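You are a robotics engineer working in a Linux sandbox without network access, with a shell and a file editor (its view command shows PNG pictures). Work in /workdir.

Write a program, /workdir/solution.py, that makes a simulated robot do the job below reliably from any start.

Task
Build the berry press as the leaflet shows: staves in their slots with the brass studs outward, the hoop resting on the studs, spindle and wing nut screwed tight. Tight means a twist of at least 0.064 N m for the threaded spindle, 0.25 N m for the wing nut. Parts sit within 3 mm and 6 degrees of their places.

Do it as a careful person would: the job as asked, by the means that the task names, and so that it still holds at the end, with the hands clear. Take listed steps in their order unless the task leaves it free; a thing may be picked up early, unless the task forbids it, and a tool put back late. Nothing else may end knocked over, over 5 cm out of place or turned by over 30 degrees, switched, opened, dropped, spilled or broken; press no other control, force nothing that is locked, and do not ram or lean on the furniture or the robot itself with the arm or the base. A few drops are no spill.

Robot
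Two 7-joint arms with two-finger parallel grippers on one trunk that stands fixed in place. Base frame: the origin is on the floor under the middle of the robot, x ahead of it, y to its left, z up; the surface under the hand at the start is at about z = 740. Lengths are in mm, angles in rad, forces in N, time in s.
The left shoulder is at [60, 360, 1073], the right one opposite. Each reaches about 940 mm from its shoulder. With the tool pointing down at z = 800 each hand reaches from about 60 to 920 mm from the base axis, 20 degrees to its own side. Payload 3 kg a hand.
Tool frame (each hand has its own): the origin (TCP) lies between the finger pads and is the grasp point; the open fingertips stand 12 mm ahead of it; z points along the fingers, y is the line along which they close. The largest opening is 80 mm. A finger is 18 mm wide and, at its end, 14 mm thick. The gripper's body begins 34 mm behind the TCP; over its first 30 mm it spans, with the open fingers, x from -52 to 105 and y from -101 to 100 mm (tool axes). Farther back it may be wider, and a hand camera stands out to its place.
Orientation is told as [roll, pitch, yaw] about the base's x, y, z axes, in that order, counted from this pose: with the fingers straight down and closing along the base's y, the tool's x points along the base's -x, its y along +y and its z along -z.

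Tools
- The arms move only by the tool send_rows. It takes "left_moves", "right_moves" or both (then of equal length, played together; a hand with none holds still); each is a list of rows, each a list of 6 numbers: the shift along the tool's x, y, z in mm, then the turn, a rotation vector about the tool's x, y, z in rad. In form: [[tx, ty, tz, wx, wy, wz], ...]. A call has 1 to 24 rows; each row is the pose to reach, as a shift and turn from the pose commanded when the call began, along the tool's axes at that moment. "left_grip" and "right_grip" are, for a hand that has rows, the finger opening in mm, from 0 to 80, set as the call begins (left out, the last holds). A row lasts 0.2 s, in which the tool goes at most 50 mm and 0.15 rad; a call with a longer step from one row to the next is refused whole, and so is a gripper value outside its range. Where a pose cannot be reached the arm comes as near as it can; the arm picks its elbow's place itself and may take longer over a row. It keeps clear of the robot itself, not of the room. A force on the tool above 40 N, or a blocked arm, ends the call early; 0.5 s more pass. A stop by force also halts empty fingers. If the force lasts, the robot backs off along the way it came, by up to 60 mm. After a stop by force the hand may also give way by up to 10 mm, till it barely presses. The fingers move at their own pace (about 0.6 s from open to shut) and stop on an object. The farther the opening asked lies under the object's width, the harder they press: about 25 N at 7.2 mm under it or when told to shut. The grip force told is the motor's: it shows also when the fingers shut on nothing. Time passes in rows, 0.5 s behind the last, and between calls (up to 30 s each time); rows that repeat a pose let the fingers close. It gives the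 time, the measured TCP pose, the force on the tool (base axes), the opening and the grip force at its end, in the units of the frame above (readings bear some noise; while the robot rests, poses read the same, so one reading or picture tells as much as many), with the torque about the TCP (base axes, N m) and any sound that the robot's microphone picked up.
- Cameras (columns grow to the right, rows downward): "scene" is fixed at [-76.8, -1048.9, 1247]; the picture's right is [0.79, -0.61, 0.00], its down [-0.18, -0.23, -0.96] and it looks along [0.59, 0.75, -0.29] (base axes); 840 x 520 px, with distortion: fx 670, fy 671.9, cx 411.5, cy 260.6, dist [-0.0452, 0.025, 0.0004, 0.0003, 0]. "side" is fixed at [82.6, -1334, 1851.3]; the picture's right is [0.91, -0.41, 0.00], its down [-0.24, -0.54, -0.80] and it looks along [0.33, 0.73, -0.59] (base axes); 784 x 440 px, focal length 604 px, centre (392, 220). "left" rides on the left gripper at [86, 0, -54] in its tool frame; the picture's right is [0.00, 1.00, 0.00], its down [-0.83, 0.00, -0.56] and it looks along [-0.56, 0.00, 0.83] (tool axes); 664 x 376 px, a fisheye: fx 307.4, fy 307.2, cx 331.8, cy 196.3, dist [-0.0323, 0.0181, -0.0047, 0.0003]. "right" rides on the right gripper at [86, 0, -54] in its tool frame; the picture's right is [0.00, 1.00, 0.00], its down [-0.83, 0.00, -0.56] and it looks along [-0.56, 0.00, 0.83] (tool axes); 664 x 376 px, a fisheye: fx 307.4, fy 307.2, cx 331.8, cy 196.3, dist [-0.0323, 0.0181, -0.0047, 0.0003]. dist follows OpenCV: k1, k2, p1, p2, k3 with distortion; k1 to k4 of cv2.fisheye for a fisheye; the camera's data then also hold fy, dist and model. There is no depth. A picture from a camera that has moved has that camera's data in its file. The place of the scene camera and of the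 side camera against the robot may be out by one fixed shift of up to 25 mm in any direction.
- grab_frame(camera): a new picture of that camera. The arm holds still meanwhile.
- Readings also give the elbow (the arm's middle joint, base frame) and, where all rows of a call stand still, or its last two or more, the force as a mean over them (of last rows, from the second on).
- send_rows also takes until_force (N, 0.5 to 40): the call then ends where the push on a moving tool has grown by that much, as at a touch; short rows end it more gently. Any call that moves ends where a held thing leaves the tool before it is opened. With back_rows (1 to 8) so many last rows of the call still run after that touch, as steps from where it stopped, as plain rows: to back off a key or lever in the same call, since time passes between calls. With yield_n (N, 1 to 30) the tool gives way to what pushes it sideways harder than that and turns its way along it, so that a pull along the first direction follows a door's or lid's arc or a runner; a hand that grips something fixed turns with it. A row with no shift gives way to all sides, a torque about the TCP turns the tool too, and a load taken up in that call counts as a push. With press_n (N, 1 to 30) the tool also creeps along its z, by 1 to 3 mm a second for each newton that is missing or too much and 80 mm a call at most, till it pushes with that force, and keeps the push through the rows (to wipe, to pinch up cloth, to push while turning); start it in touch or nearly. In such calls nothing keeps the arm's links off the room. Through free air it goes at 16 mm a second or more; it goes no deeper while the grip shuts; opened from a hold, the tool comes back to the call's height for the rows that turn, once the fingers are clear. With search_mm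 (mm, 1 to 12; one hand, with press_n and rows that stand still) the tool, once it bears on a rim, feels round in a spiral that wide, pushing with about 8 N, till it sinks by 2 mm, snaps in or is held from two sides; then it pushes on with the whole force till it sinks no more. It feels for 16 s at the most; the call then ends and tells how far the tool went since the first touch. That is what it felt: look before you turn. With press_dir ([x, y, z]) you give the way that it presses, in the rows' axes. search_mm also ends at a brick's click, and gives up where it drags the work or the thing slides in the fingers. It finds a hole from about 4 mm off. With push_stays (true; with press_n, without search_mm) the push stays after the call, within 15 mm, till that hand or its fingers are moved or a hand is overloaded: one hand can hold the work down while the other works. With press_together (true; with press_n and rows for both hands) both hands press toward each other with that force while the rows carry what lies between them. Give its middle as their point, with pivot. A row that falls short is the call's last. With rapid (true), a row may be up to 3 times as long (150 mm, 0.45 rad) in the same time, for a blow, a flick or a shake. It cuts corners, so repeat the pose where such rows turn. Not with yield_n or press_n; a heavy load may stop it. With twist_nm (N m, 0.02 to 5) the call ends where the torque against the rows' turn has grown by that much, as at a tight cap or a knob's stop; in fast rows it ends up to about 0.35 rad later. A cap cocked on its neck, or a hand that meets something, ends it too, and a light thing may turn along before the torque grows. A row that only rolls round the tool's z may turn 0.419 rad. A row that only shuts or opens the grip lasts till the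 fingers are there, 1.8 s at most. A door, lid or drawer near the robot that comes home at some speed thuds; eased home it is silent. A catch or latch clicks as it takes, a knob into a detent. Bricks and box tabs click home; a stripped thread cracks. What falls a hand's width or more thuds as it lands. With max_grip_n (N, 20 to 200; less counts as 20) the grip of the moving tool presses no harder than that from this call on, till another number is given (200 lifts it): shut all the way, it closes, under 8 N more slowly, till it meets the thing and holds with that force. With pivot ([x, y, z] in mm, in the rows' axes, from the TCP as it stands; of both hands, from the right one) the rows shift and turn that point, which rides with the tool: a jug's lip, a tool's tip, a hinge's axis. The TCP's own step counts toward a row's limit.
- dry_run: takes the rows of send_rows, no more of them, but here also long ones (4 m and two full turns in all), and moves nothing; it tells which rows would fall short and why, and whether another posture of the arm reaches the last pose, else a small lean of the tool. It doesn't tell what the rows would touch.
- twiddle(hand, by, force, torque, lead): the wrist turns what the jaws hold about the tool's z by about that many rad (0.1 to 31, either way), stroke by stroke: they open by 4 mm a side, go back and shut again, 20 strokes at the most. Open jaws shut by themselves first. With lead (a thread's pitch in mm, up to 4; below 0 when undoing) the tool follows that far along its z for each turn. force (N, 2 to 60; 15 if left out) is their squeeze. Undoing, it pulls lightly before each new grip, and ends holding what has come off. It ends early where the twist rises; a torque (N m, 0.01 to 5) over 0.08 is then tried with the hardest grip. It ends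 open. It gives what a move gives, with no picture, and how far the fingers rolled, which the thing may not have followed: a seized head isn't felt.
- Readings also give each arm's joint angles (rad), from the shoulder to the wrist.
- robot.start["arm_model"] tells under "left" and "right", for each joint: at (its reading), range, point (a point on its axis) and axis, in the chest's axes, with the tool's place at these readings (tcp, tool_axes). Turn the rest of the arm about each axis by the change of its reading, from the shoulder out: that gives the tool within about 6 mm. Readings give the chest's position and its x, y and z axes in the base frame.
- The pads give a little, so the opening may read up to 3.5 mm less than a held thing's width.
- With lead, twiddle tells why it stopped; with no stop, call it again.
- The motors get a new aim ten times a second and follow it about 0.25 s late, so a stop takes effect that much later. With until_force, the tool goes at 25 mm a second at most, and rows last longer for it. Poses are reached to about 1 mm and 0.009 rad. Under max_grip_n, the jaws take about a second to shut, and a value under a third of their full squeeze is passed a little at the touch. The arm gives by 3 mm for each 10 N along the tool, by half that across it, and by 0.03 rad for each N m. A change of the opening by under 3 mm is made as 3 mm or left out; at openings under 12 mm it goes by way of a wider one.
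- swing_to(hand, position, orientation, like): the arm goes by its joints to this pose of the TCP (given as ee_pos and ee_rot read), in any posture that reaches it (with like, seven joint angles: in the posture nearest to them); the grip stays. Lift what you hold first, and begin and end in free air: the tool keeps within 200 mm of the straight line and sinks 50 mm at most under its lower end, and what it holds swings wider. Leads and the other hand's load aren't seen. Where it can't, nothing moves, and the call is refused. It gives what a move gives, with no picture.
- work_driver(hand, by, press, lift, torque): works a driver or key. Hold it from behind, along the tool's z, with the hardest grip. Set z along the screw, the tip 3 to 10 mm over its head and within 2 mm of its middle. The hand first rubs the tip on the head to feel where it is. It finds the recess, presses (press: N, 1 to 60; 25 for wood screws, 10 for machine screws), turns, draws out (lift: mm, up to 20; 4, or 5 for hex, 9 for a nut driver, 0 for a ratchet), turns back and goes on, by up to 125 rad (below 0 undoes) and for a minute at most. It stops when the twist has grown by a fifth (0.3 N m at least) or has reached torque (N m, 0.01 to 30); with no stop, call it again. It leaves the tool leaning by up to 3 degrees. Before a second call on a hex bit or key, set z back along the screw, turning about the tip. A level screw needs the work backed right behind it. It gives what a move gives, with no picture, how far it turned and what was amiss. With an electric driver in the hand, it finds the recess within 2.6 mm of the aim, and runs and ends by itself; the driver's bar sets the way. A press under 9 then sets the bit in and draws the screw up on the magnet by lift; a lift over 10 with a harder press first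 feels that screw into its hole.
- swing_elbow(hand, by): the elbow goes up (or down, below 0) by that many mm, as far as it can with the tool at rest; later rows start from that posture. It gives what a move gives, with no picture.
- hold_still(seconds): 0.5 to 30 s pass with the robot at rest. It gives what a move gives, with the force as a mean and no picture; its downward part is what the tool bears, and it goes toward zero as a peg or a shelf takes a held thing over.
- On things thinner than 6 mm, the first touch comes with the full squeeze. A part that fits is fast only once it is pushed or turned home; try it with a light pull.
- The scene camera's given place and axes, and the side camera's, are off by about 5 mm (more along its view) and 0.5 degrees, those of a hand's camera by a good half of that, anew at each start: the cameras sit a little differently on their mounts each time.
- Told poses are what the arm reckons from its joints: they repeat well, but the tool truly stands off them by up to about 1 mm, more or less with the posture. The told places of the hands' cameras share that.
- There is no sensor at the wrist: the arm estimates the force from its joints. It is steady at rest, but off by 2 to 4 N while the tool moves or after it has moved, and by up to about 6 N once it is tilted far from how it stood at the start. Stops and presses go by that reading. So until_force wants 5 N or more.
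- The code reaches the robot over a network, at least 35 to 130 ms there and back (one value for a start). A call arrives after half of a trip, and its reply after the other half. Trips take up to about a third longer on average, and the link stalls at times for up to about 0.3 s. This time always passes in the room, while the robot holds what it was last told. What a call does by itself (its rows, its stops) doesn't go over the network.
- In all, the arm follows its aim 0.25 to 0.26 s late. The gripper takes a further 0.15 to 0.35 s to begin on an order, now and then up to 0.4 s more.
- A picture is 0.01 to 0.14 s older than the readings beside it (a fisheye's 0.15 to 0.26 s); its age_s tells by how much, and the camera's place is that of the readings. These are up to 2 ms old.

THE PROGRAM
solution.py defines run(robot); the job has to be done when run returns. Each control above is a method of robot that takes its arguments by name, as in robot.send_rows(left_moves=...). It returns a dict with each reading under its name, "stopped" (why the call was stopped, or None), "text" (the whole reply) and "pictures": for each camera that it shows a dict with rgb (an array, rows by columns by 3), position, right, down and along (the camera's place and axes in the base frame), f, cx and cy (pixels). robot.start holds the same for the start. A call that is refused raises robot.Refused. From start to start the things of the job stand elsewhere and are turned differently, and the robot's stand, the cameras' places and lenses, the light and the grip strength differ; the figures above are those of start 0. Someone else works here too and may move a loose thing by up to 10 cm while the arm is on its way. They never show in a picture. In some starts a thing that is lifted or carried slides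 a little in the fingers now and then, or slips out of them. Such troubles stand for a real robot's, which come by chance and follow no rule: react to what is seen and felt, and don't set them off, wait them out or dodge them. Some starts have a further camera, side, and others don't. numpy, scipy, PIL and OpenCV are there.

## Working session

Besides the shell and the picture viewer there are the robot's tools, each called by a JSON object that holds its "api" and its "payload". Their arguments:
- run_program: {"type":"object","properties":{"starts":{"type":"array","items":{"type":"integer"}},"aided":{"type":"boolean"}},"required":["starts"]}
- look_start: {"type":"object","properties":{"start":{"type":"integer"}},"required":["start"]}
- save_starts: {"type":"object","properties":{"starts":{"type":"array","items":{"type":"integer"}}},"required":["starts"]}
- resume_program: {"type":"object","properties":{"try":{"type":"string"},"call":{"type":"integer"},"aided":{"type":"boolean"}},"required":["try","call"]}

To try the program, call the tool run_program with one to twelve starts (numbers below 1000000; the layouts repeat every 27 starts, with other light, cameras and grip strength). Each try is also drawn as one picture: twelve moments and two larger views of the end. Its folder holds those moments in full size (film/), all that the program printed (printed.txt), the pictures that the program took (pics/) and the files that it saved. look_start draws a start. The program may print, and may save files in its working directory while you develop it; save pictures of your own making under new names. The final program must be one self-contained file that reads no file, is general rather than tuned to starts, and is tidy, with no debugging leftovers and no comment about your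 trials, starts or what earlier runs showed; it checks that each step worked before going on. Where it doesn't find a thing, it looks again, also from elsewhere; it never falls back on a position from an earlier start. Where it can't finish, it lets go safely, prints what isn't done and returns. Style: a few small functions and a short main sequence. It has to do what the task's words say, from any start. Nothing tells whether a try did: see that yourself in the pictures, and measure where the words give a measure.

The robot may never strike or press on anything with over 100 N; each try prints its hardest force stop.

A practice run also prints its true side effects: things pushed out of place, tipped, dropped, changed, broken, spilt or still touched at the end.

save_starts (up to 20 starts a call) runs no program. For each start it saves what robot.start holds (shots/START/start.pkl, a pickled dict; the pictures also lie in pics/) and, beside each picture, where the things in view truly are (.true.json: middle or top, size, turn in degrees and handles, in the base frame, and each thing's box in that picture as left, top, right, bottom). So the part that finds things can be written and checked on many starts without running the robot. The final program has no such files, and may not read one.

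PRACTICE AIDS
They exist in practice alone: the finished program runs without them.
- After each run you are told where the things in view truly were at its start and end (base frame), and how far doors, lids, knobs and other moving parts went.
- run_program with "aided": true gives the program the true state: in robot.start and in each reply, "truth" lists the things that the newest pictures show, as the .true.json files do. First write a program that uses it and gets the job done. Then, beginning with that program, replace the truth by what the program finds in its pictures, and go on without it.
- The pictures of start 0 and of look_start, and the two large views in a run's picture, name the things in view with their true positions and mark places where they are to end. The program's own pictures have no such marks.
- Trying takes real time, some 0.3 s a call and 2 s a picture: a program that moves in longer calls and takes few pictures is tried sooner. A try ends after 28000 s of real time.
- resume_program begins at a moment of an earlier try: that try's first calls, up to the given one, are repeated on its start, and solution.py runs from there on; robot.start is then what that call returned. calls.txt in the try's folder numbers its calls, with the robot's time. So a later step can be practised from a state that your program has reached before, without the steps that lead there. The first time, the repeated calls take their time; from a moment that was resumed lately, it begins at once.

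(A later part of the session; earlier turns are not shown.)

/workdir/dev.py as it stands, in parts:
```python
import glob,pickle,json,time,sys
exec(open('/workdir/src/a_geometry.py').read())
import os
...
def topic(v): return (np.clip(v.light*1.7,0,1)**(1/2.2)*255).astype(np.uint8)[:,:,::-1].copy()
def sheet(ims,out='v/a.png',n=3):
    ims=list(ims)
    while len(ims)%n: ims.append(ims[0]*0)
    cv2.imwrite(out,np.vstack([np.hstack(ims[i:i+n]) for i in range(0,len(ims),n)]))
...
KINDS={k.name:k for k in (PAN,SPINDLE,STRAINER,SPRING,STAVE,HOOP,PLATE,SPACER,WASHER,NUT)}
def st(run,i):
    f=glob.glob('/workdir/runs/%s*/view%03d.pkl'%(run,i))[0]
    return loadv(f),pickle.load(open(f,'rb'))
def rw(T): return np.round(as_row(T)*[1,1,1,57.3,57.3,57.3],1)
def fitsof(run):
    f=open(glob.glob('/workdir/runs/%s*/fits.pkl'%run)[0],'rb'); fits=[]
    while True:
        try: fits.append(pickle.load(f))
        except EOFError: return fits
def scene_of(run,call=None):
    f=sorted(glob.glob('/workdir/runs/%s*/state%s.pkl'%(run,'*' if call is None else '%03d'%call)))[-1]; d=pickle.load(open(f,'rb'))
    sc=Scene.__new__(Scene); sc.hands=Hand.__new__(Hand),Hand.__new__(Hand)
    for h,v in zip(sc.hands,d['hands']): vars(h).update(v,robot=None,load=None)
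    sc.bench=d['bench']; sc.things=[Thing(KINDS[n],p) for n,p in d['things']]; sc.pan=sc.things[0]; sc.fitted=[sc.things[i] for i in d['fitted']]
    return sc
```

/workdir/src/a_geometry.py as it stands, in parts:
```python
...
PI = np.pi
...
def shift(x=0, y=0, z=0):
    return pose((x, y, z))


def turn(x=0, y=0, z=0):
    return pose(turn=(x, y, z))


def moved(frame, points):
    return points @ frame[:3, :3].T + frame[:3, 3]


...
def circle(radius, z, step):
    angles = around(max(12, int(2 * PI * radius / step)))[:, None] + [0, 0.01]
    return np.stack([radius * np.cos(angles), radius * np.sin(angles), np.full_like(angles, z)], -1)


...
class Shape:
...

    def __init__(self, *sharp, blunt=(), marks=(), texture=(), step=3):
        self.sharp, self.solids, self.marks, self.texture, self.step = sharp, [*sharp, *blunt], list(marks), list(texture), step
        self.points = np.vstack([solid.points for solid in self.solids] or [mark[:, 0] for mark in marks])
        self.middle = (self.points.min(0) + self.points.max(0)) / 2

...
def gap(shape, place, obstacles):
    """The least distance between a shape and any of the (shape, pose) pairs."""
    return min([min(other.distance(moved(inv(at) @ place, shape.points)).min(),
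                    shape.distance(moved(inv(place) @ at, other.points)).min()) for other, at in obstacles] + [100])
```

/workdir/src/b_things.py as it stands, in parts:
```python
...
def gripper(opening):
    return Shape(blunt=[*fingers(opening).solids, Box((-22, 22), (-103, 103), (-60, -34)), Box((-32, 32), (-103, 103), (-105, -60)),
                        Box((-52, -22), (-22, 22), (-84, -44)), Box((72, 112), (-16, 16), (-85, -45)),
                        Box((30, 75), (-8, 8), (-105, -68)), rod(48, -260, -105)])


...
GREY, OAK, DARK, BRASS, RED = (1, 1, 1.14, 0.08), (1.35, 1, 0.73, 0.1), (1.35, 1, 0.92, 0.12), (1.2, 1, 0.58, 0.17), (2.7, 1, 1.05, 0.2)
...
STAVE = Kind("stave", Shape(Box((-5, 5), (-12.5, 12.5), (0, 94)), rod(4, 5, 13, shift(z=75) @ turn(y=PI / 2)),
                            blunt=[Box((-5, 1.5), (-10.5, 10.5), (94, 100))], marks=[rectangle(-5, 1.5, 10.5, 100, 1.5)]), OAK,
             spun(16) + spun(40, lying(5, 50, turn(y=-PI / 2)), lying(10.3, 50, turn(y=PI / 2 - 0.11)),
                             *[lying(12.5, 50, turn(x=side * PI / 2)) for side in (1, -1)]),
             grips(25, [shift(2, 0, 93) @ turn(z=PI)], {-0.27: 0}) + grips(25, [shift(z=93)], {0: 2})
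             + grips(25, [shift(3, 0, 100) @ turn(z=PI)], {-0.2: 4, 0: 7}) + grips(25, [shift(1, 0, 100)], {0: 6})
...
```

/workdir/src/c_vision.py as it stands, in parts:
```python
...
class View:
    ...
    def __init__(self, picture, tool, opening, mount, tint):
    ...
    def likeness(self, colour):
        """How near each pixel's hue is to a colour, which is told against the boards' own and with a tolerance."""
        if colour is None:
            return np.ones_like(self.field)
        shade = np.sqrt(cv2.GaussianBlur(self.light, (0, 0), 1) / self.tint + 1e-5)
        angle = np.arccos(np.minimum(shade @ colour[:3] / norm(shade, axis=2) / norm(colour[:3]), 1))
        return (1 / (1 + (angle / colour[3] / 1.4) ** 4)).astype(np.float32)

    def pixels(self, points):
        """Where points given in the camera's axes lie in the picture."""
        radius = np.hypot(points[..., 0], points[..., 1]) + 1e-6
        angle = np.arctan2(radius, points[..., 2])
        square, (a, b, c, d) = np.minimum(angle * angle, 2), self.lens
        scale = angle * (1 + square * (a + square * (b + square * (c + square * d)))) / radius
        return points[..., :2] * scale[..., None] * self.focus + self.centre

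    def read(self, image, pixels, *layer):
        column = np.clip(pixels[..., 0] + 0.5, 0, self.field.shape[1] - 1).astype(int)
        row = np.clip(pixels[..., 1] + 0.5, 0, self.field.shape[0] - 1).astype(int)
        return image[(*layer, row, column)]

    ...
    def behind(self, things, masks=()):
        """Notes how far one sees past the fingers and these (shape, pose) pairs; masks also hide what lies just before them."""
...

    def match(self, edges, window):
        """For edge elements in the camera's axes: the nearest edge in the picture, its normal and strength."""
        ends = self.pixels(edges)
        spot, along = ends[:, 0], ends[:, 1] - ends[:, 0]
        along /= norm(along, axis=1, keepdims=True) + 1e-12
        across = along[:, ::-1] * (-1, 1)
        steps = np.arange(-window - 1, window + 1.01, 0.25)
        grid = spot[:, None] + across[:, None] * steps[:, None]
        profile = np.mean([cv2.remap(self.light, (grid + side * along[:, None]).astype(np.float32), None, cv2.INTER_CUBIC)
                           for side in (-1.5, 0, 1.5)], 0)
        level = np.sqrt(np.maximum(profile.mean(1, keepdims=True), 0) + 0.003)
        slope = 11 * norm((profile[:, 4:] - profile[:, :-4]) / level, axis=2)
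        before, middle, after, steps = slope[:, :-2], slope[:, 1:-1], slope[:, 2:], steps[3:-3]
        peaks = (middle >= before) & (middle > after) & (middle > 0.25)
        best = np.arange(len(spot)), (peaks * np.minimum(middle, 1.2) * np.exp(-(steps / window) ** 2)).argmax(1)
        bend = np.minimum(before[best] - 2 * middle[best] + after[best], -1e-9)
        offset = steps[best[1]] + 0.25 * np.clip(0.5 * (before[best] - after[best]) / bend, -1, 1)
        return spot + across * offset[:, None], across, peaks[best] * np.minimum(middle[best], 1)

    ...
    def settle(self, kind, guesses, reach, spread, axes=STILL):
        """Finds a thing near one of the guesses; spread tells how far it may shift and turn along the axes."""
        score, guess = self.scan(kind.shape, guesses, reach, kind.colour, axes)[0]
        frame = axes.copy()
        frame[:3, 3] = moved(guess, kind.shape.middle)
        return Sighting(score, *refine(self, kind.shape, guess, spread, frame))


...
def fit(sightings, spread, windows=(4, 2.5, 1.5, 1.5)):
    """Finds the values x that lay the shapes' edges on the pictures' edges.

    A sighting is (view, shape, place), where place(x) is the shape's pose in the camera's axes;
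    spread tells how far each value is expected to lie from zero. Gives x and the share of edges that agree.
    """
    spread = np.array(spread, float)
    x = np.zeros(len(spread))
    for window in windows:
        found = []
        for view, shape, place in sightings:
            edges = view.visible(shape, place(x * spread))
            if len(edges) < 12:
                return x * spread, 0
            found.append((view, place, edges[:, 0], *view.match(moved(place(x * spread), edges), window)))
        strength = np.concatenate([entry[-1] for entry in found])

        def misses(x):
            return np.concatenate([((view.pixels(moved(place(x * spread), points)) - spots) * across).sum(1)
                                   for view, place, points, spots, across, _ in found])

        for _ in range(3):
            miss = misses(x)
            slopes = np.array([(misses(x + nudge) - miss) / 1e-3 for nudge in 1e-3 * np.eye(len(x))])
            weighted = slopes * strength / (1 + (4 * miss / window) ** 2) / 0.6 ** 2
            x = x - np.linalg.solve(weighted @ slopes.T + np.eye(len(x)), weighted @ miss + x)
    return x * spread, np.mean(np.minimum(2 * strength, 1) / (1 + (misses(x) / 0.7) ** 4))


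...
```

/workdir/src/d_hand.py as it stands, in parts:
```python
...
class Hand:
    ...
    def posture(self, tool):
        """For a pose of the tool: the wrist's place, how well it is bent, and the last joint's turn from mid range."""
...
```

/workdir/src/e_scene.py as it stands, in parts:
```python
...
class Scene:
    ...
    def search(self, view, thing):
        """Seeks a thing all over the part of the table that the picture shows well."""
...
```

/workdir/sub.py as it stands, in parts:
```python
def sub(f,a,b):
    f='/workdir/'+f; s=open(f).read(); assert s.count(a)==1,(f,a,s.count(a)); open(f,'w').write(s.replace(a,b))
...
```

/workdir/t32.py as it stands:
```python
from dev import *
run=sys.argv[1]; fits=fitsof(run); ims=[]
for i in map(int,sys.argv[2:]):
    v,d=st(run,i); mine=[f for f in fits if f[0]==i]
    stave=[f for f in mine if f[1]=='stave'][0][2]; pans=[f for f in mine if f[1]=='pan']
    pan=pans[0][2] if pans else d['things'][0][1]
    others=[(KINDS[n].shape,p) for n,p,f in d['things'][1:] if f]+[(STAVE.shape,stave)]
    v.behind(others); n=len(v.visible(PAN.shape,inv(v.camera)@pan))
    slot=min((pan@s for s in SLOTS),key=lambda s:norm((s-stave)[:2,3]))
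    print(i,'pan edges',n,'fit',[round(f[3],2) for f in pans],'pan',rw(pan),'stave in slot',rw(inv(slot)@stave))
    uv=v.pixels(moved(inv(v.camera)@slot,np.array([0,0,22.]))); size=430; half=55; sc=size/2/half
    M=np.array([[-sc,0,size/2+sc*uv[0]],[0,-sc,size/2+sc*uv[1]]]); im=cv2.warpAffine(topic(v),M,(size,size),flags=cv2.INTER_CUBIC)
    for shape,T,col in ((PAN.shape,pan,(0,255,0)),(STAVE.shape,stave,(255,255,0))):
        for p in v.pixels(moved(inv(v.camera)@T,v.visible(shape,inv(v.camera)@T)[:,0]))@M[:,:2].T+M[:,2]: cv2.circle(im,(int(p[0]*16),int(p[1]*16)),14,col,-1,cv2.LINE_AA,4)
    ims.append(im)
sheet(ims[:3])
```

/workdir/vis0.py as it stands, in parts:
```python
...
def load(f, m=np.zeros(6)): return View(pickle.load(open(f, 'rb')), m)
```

View /workdir/v/a.png

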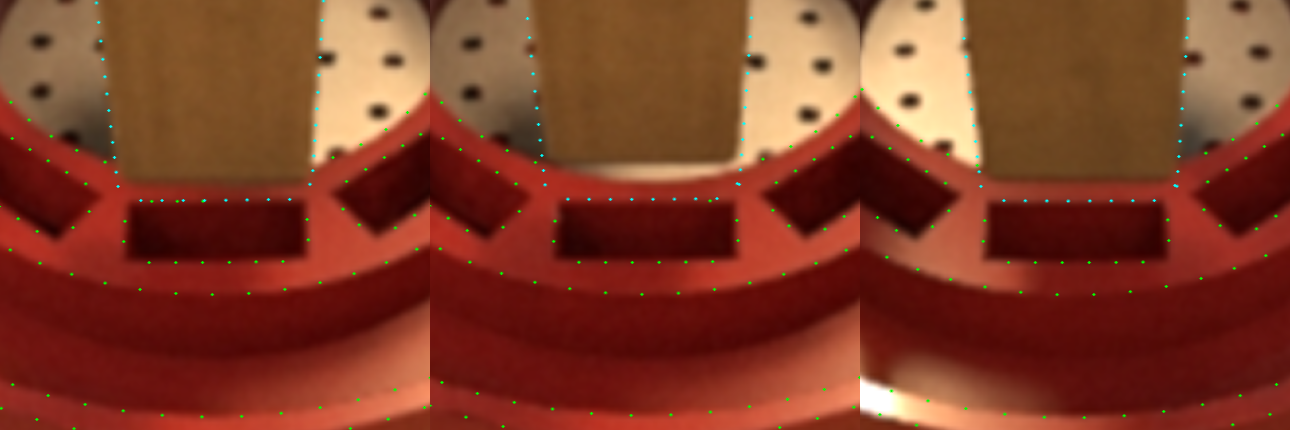

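```bash
cd /workdir && cat sub.py && python3 - <<'E'
from sub import *
sub('src/c_vision.py','''    def match(self, edges, window):
        """For edge elements in the camera's axes: the nearest edge in the picture, its normal and strength."""''','''    def match(self, edges, window, colour):
        """For edge elements in the camera's axes: the nearest edge of that colour in the picture, its normal and strength."""''')
sub('src/c_vision.py','''        best = np.arange(len(spot)), (peaks * np.minimum(middle, 1.2) * np.exp(-(steps / window) ** 2)).argmax(1)''','''        hue = self.read(self.likeness(colour), grid)
        merit = np.minimum(middle, 1.2) * np.exp(-(steps / window) ** 2) * (0.2 + np.maximum(hue[:, :-6], hue[:, 6:]))
        best = np.arange(len(spot)), (peaks * merit).argmax(1)''')
sub('src/c_vision.py','view.match(moved(place(x * spread), edges), window)','view.match(moved(place(x * spread), edges), window, shape.colour)')
sub('src/a_geometry.py','''def __init__(self, *sharp, blunt=(), marks=(), texture=(), step=3):
''','''def __init__(self, *sharp, blunt=(), marks=(), texture=(), step=3, colour=None):
        self.colour = colour
''')
E
cat > t33.py <<'E'
# stave hold estimate with / without colour weighting, against what the probes felt
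from dev import *
import re
rows=[]
for run in sorted(glob.glob('runs/03[45]*')):
    L=open(run+'/log.txt').read().split('\n'); fits=fitsof(run[5:]); part=''; views=[]; 
    for k,l in enumerate(L):
        if '===' in l: part=l.split('=== ')[1].split(' (')[0]
        if 'plan stave' in l: side=l.split()[4][0]; lean=l.split('lean ')[1][:4]; views=[]; done=False
        if part!='stave': continue
        m=re.search(r'hold v(\d+)',l)
        if m: views.append(int(m[1]))
        if 'steer miss' in l and not done and len(views)==2:
            done=True; ok='touch' not in L[k+1] or float(L[k+1].split('[')[2].split(',')[2].split(']')[0])<880
            out=[]
            for col in (None,OAK):
                STAVE.shape.colour=col; v,d=st(run[5:],views[0])
                hv,hd=st(run[5:],views[0]-1)
                hold=inv(v.tool)@[f for f in fits if f[0]==views[0] and f[1]=='stave'][0][2]
                for i in views:
                    v,d=st(run[5:],i); v.behind([(KINDS[n].shape,p) for n,p,f in d['things'][1:] if f])
                    s=v.settle(STAVE,[v.tool@hold],0,(0.4,0.7,0.3,0.005,0.005,0.01),v.tool@turn(x=PI/2)); hold=inv(v.tool)@s.place
                out.append(s.place)
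            print(run[-3:],side,lean,views,'in ' if ok else 'HIT',np.round((inv(out[0])@out[1])[:3,3],1),flush=True)
E
python3 t33.py > /tmp/t33.txt; grep -c in /tmp/t33.txt; grep HIT /tmp/t33.txt; echo; grep " in " /tmp/t33.txt | awk -F'[][]' '{print $4}' | awk '{printf "%s ",$1}'
```

```text
def sub(f,a,b):
    f='/workdir/'+f; s=open(f).read(); assert s.count(a)==1,(f,a,s.count(a)); open(f,'w').write(s.replace(a,b))
def cut(f,a,b,new):
    f='/workdir/'+f; s=open(f).read(); i=s.index(a); j=s.index(b,i+1) if b else len(s); open(f,'w').write(s[:i]+new+s[j:])
38
109 r 0.27 [33, 34] HIT [-0.  0.  0.]
109 l 0.27 [45, 46] HIT [-2.4 -0.   0.2]
109 l 0.20 [49, 50] HIT [-0.  0. -0.]
109 l 0.20 [53, 54] HIT [-2.9  0.1  0.5]
117 r 0.27 [36, 37] HIT [0. 0. 0.]
117 l 0.27 [44, 45] HIT [-0. -0. -0.]
121 r 0.27 [39, 40] HIT [-2.1 -0.   0.1]
124 r 0.20 [57, 58] HIT [-0.2  0.   0.1]

-0.9 0.3 -0. -0. 0. -1.2 -0. -1. -1.9 -0.7 -0. -0. 0. -0. -0. -0. -0. -0.1 -0. -0. -0. 0.1 -0. -0. -0.7 -0.1 -0. -0.1 0. 0. -0.3 -1.6 -0. -1.4 -1.3 -0. -0. -0. Traceback (most recent call last):
  File "/workdir/t33.py", line 9, in <module>
    if 'plan stave' in l: side=l.split()[4][0]; lean=l.split('lean ')[1][:4]; views=[]; done=False
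                                                     ~~~~~~~~~~~~~~~~^^^
IndexError: list index out of range
```

```bash
cd /workdir && sed -i "s/if 'plan stave' in l: side/if 'plan stave' in l and 'NONE' not in l: side/; s#runs/03\[45\]\*#runs/035*#" t33.py && python3 t33.py > /tmp/t33.txt; grep -c " in " /tmp/t33.txt; grep HIT /tmp/t33.txt; echo; grep " in " /tmp/t33.txt | awk -F'[][]' '{print $4}' | awk '{printf "%s ",$1}'; python3 t32.py 034_start117 37 45 38; cp v/a.png v/b.png; python3 t32.py 034_start109 34 50 35; python3 -c "
import cv2,numpy as np; cv2.imwrite('v/a.png',np.vstack([cv2.imread('v/b.png'),cv2.imread('v/a.png')]))"
```

```text
65
135 r 0.27 [36, 37] HIT [-2.6 -0.1  0.2]
135 r 0.27 [44, 45] HIT [-2.   0.   0.2]
135 r 0.20 [72, 73] HIT [-0. -0.  0.]
137 l 0.20 [90, 91] HIT [-0. -0. -0.]
142 r 0.27 [36, 37] HIT [-2.7  0.1  0.2]
142 l 0.20 [59, 60] HIT [-0.  0. -0.]
143 r 0.27 [39, 40] HIT [-0.  0.  0.]
144 r 0.27 [38, 39] HIT [-1.5 -0.   0.1]
144 l 0.20 [69, 70] HIT [-0.  0. -0.]
148 l 0.27 [39, 40] HIT [-0. -0. -0.]
155 l 0.20 [58, 59] HIT [-2.6 -0.3  0.5]
155 l 0.20 [69, 70] HIT [-0.  0. -0.]

-1.3 -0.9 -0. -0.8 -0. -0. 0.1 0. -1.2 0. 0. -0.9 0. -0.1 0. -0. -0.2 -0. -0. -0. -0. -0. 0. -0. -1.7 -0. 0. -0. -0. -0. -1.8 -0.9 -0.1 -0. -0.4 -0. 0. -0. -1.6 -0. -0. -0. 0. 0. -0. -0. -0. -1.5 -1.4 -0. 0. 0. 0. 0. -0. -0. -0. -1.5 0.1 -1.7 -0. -0. -0. -0. -0. 37 pan edges 386 fit [np.float64(0.89)] pan [627.8 -23.8 739.4   0.    0.  176.3] stave in slot [ 0.6 -0.1 32.5 -0.1 -0.6  0.3]
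45 pan edges 348 fit [np.float64(0.96)] pan [627.9 -24.5 738.7   0.    0.  176.3] stave in slot [ 1.2 -0.5 32.6  0.1  0.5  0.2]
38 pan edges 421 fit [np.float64(0.89)] pan [627.8 -24.2 739.3   0.    0.  176.2] stave in slot [-0.  -0.1  0.4  0.1 -0.1 -0.7]
34 pan edges 389 fit [np.float64(0.91)] pan [619.4  48.6 740.    0.    0.  126.3] stave in slot [ 1.   0.5 33.   0.  -1.4  0.1]
50 pan edges 243 fit [np.float64(0.93)] pan [618.9  48.9 739.9   0.    0.  126.4] stave in slot [-1.6  0.3 32.8  0.   0.9  0.2]
35 pan edges 418 fit [np.float64(0.96)] pan [619.4  48.  739.7   0.    0.  126.4] stave in slot [ 0.2 -0.4  0.3 -0.1 -0.1  0.7]
```

View /workdir/v/a.png

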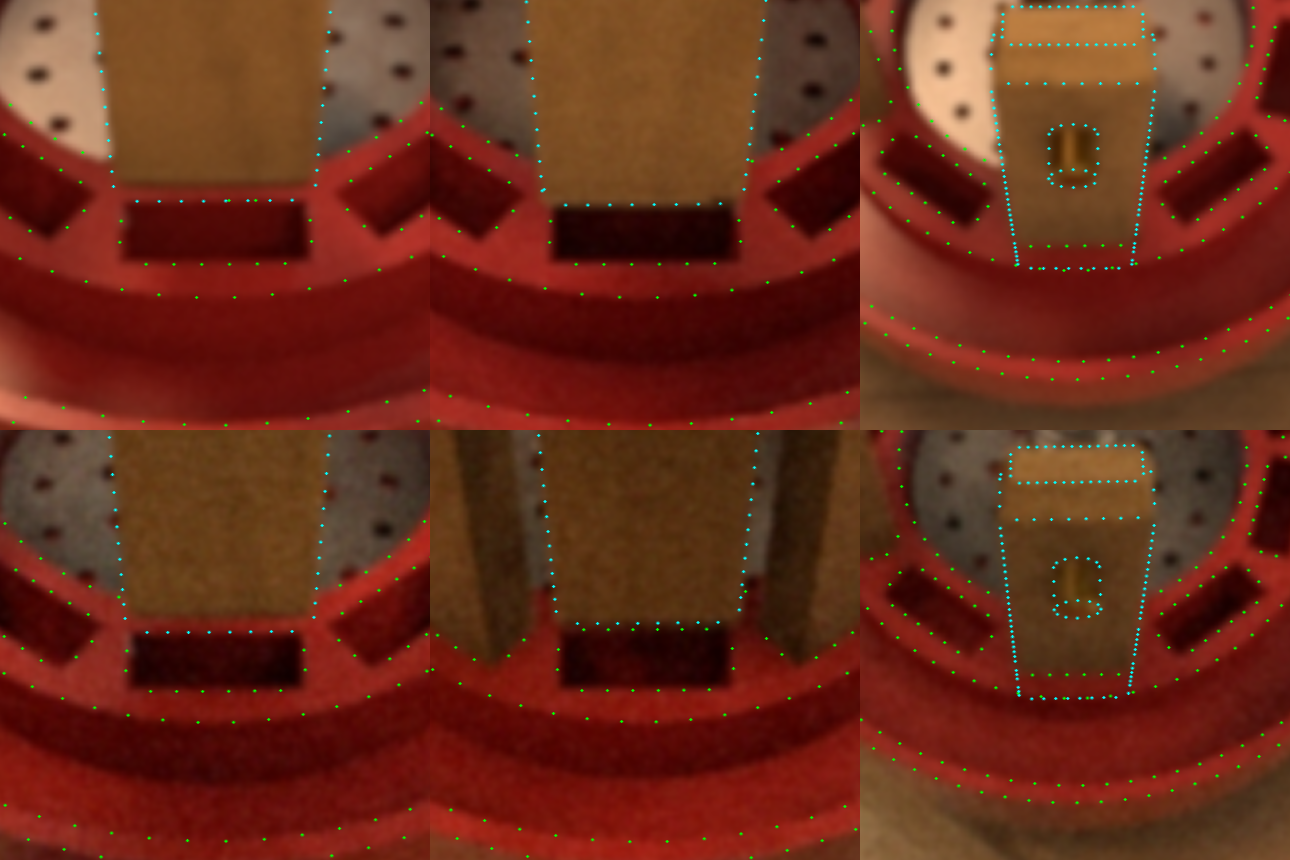

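```bash
cd /workdir && cat > t34.py <<'E'
from dev import *
ims=[]
for run,i in (('035_start151',43),('035_start146',20),('035_start137',57),('034_start109',9),('035_start141',8),('034_start124',62)):
    v,d=st(run,i)
    shade=np.sqrt(cv2.GaussianBlur(v.light,(0,0),1)/v.tint+1e-5); bg=shade[...,2]/shade[...,1]; rg=shade[...,0]/shade[...,1]
    a=topic(v); g=lambda x:cv2.cvtColor((np.clip(x,0,1)*255).astype(np.uint8),cv2.COLOR_GRAY2BGR)
    ims+=[cv2.resize(x[::-1,::-1],(440,250),interpolation=cv2.INTER_AREA) for x in (a,g(v.likeness((1.35,1,0.7,0.075))),g(v.likeness(GREY)))]
sheet(ims)
E
python3 t34.py
```

```text
(no output)
```

View /workdir/v/a.png

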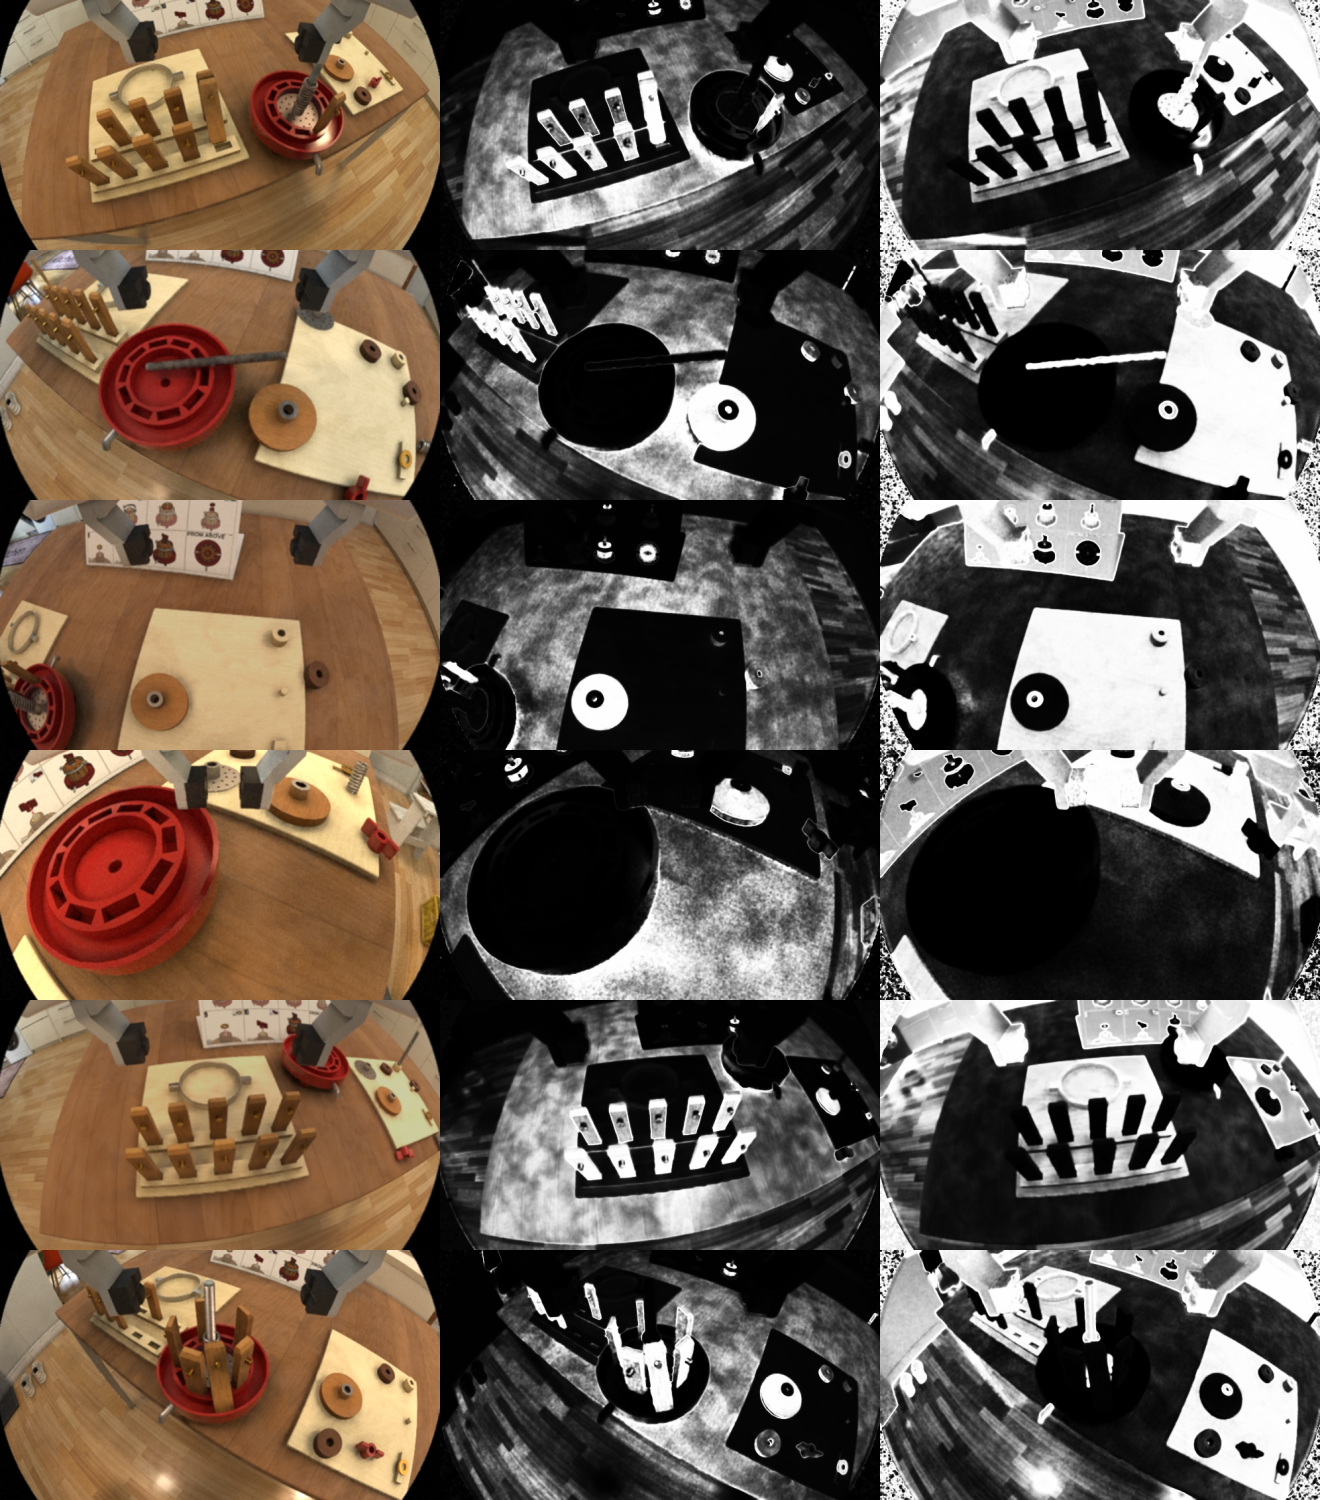

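```bash
cd /workdir && grep -E "spring|bench" runs/035_start141/log.txt runs/035_start161/log.txt | cut -c1-160; cat > t35.py <<'E'
from dev import *
ims=[]
for run,i in (('035_start141',6),('035_start161',6)):
    v,d=st(run,i); a=topic(v)
    for x in (-200,):
        for p in v.pixels(moved(inv(v.camera)@d['bench'],np.array([[x,y,0] for y in range(-620,620,20)]))): cv2.circle(a,(int(p[0]),int(p[1])),1,(0,255,0),-1)
    ims.append(a[::-1,::-1])
sheet(ims,n=2)
E
python3 t35.py
```

```text
runs/035_start141/log.txt:[9 12s] bench [752.8  -9.2 739.2   0.    0.   -1.7] tint [1.54 1.   0.45]
runs/035_start141/log.txt:[13 22s] bench [753.7  -8.5 739.8   0.    0.   -1.6] tint [1.55 1.   0.45]
runs/035_start141/log.txt:[61 136s]   search v15 spring 0.42 0.45 [983.6 194.  739.3   0.    0.   -5.1]
runs/035_start141/log.txt:[65 143s]   search v16 spring 0.37 0.41 [980.1 197.9 739.5   0.    0.   -5. ]
runs/035_start161/log.txt:[9 12s] bench [ 747.5 -154.9  740.4    0.     0.     1.7] tint [1.65 1.   0.39]
runs/035_start161/log.txt:[13 21s] bench [ 746.1 -152.9  739.2    0.     0.     1.9] tint [1.68 1.   0.39]
```

View /workdir/v/a.png

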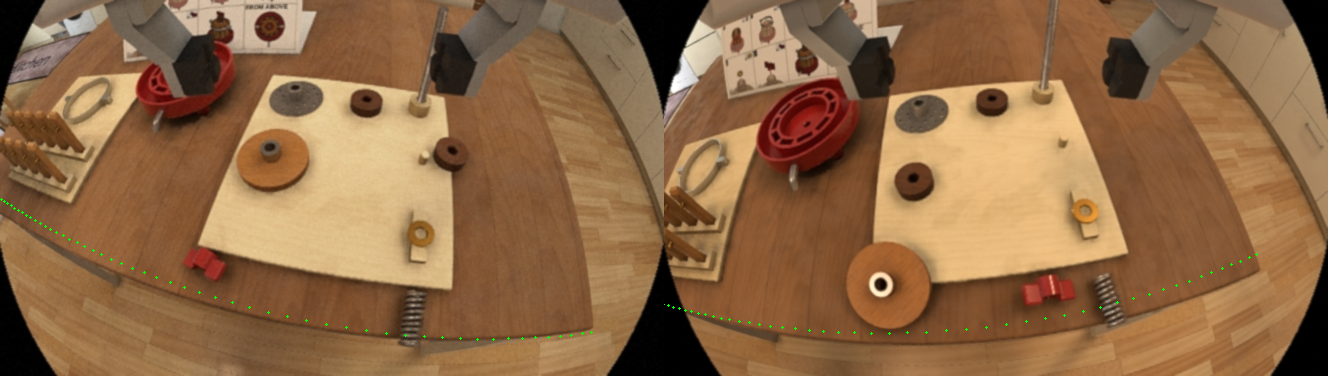

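```bash
cd /workdir && cat > t36.py <<'E'
from dev import *
import re
names={'berry press pan':'pan','steel hoop':'hoop','strainer disc':'strainer disc','return spring':'spring','pressure plate':'pressure plate','dark spacer':'spacer'}
for run in sorted(glob.glob('runs/03[2345]*')+glob.glob('runs/03[6-9]*')+glob.glob('runs/0[4-9]*')):
    t=[l for l in open(run+'/printed.txt') if l.startswith('truly, at the start')]
    if not t: continue
    T=[(n.strip(),np.array(eval(p))) for n,p in re.findall(r'[:;] ([a-z ]+) middle (\[.*?\])',t[0])]
    fs=sorted(glob.glob(run+'/view*.pkl'))[:14]; first={}
    for f in fs:
        for k,(n,p,_) in enumerate(pickle.load(open(f,'rb'))['things']):
            if p is not None and k not in first: first[k]=(n,moved(p,KINDS[n].shape.middle))
    out=[]
    for n,p in T:
        if n in names:
            ds=[norm((q-p)[:2]) for m,q in first.values() if m==names[n]]
            if ds and min(ds)>9: out.append((n,round(min(ds))))
    print(run[5:],out,end='; ')
E
python3 t36.py; echo; grep -c "AGAIN" runs/03[45]*/log.txt | grep -v ":0"; grep -h "follow" runs/03[45]*/log.txt | grep -v " pan " | awk -F'd \\[' '{split($2,a," "); if (a[1]*a[1]+a[2]*a[2]>64) print}' | cut -c1-130 | head -20
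```

```text
runs/034_start109/log.txt:9
runs/034_start114/log.txt:4
runs/034_start117/log.txt:6
runs/034_start121/log.txt:4
runs/034_start124/log.txt:5
runs/034_start127/log.txt:4
runs/034_start132/log.txt:3
runs/034_start134/log.txt:9
runs/035_start135/log.txt:7
runs/035_start137/log.txt:22
runs/035_start146/log.txt:6
runs/035_start151/log.txt:7
[523 917s]   follow v86 spacer True 0.22/0.58 [ 528.8 -499.4  762.3] tilt 61 d [-0.5 12.5  0.6  1.  -0.1 -0.6]
[531 929s]   follow v88 spacer True 0.22/0.63 [ 528.  -511.3  762.2] tilt 61 d [ -0.2 -11.9  -0.6  -0.9   0.1   0.5]
[547 952s]   follow v92 spacer True 0.30/0.55 [ 527.9 -496.5  763.1] tilt 61 d [-0.5 12.1  0.2  0.2 -0.  -0.1]
[384 790s]   follow v66 stave True 0.31/0.56 [ 658.8 -119.   743.8] tilt 80 d [-0.1  8.4 11.  10.5  0.2  0.1]
[387 799s]   follow v67 stave True 0.26/0.63 [ 664.5 -117.1  732.5] tilt 68 d [ 0.1 12.3  3.5 11.5 -0.2 -0.7]
[273 690s]   follow v63 spindle True 0.52 [ 869.9 -506.1  746.5] tilt 1 d [ 4.7 12.1 -0.  -0.   0.   0.1]
[384 963s]   follow v85 spindle True 0.64/0.69 [593.1  73.4 755. ] tilt 90 d [20.2 -5.8 -2.3 -3.2 -9.4 -0.3]
[499 919s]   follow v89 stave True 0.65 [622.5 310.4 903.6] tilt 0 d [-14.1   2.5   0.4   0.    0.   -0.8]
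[507 928s]   follow v91 stave True 0.72 [632.  309.6 903.3] tilt 0 d [-9.4  0.8 -0.3  0.   0.  -0.4]
[730 1355s]   follow v131 wing nut True 0.41/0.82 [ 588.6 -323.   746.3] tilt 1 d [15.9 -2.2 -3.3  1.9  0.5  4.6]
[163 396s]   follow v30 stave True 0.73 [667.1 360.5 750.3] tilt 0 d [14.   5.7 -0.2  0.   0.  -6.1]
[218 528s]   follow v42 stave True 0.62 [606.9 366.2 750.6] tilt 0 d [14.  -1.2  0.1  0.   0.  -6.4]
[766 2156s]   follow v152 stave True 0.36/0.52 [697.1 396.6 765.3] tilt 92 d [ -0.2 -13.   10.7  -8.8   0.1  -0.2]
[791 2331s]   follow v159 stave True 0.37/0.50 [678.8 396.8 792.2] tilt 109 d [  0.2   8.5 -15.4   8.1  -0.   -0.4]
[136 352s]   follow v27 spring True 0.47 [ 740.5 -454.4  740.8] tilt 0 d [-8.2 12.2  0.7  0.   0.   6.9]
```

```bash
cd /workdir && ls runs/035_start144 | grep -v -E "view|state"; cat runs/035_start144/printed.txt | cut -c1-300; ls runs/035_start144/pics | head -5; grep -E "search|pan \[" runs/035_start144/log.txt | head -14 | cut -c1-140
```

```text
calls.txt
film
film.png
fits.pkl
log.txt
pics
printed.txt
solution.py
000_left.json
000_left.png
000_right.json
000_right.png
000_scene.json
[18 34s] pan [828.3 -48.2 740.3   0.    0.  177.3]
[22 39s]   search v6 pressure plate 0.70 0.90 [ 604.5 -213.8  749.6    0.     0.     3.5]
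[22 39s]   search v6 strainer disc 0.73 0.83 [ 825.2 -210.5  749.5    0.     0.     1.6]
[22 39s]   search v6 spacer 0.74 0.91 [ 839.8 -337.8  750.     0.     0.     0.4]
[22 39s]   search v6 spacer 0.76 0.89 [ 749.7 -342.3  749.8    0.     0.     7.2]
[22 39s]   search v6 washer 0.61 0.73 [ 649.8 -419.   759.3    0.     0.     0.4]
[22 39s]   search v6 wing nut 0.40 0.74 [ 578.9 -364.5  749.3   57.2  -84.8  -51.5]
[22 39s]   search v6 spring 0.56 0.67 [ 750.2 -465.5  740.2    0.     0.     7.3]
[26 63s]   search v7 wing nut 0.47 0.79 [ 577.7 -364.5  751.1   53.   -79.6  -58.9]
[35 89s]   search v9 hoop 0.59 0.52 [800.9 208.3 749.5   0.    0.    0.8]
[39 98s]   search v10 hoop 0.60 0.49 [800.9 209.6 748.7   0.    0.    0.3]
[53 126s] pan [630.  -25.5 740.1   0.    0.  174.5]
[66 146s] calibrated left [-0.3  0.3 -0.2  0.2  0.2  0. ] pan [629.1 -25.5 739.2   0.    0.  174.4]
[79 167s] calibrated right [-0.2  0.1 -0.1  0.1  0.1  0. ] pan [629.4 -25.1 740.1   0.    0.  174.5]
```

```bash
cd /workdir && cat > t37.py <<'E'
from dev import *
for run,i in (('035_start154',100),):
    v,d=st(run,i); sc=scene_of(run,[int(f[-7:-4]) for f in sorted(glob.glob('runs/'+run+'/state*'))][-2])
    L,R=sc.hands; print(rw(v.tool),rw(R.home))
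    for dz in (-40,-20,0,20,40,60): print(dz,round(gap(gripper(56),shift(z=dz)@v.tool,[(gripper(60),R.home)]),1), L.posture(shift(z=dz)@v.tool)[0].round())
E
python3 t37.py; grep -h -B6 -A3 "passed its limit" runs/034_start132/log.txt runs/035_start137/log.txt | cut -c1-170; python3 - <<'E'
import sys; sys.argv=['x']
exec(open('/workdir/dev.py').read())
a=[f[3] for r in glob.glob('runs/03[45]*') for f in fitsof(r[5:]) if f[1]=='pan' and f[4]==12]
print(len(a),np.sort(a)[:25].round(2))
E
```

```text
[ 564.3 -317.5  971.6  166.3   -3.9   67. ] [ 500. -480. 1053.    0.  180.    0.]
-40 22.4 [ 399. -230. 1057.]
-20 17.2 [ 398. -231. 1076.]
0 5.0 [ 397. -231. 1095.]
20 -2.1 [ 396. -232. 1114.]
40 -15.0 [ 395. -233. 1133.]
60 -21.2 [ 394. -233. 1152.]
[420 774s]   steer miss [ 0.22 -0.1   0.38] rot [ 0.1 -0.1  0. ]
[421 776s]   lowered True height 10.2
[425 780s]   INSPECT v70 True 0.79/0.76
[425 780s] === hoop (cpu 62 wall 1073)
[425 780s] plan hoop left cost 7.7 at [836. 107. 749.] lean 0.25>0.25 wound -0.7>-0.4
[429 786s]   follow v71 hoop True 0.52/0.55 [835.7 106.1 750. ] tilt 0 d [ 0.1 -1.1  1.3  0.   0.   0. ]
[431 789s]   ! send l F passed its limit at 40 N (the readings are from after the stop) [839.4, 181.1, 764.4] [-0.5, -0.9, -0.8] 23.9 
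[432 790s] plan hoop left cost 6.6 at [836. 106. 750.] lean 0.25>0.25 wound -0.7>-0.4
[435 792s]   follow v72 hoop True 0.58/0.62 [835.9 106.8 750.3] tilt 0 d [0.2 0.7 0.4 0.  0.  0.5]
[438 796s]   took, opening 11.8 off [ 1.1  0.  -0.1  0.  -0.  -0. ]
--
[581 1466s]   hold v114 0.55/0.59/0.31 d [ 0.1  0.1 -0.3] [-0.  -0.1  0. ]
[581 1466s]   lowest 18.2 of 18.2
[587 1476s]   steer miss [-0.35  0.59 -3.81] rot [-0.6  2.   0.4]
[591 1479s]   hold v115 0.57/0.56/0.33 d [-0.3 -0.2 -0.5] [ 0.2 -0.2 -0.1]
[591 1479s]   lowest 18.2 of 18.2
[597 1487s]   steer miss [-1.46  0.21 -1.58] rot [-0.6  2.2  0.2]
[598 1488s]   ! send l F passed its limit at 42 N (the readings are from after the stop) [593.8, 22.4, 896.2] [-3.5, 0.8, 6.1] 24.0 
[601 1490s]   hold v116 0.41/0.36/0.26 d [-0.4 -1.1  0.6] [ 0.3 -0.2 -0.3]
[601 1490s]   lowest 18.2 of 18.2
[607 1500s]   steer miss [-0.31  0.47 -2.35] rot [-0.2  2.   0.4]
848 [0.42 0.67 0.68 0.68 0.71 0.71 0.73 0.73 0.73 0.73 0.74 0.74 0.75 0.75 0.75 0.75 0.76 0.76 0.76 0.76 0.76 0.77 0.77 0.77 0.77]
```

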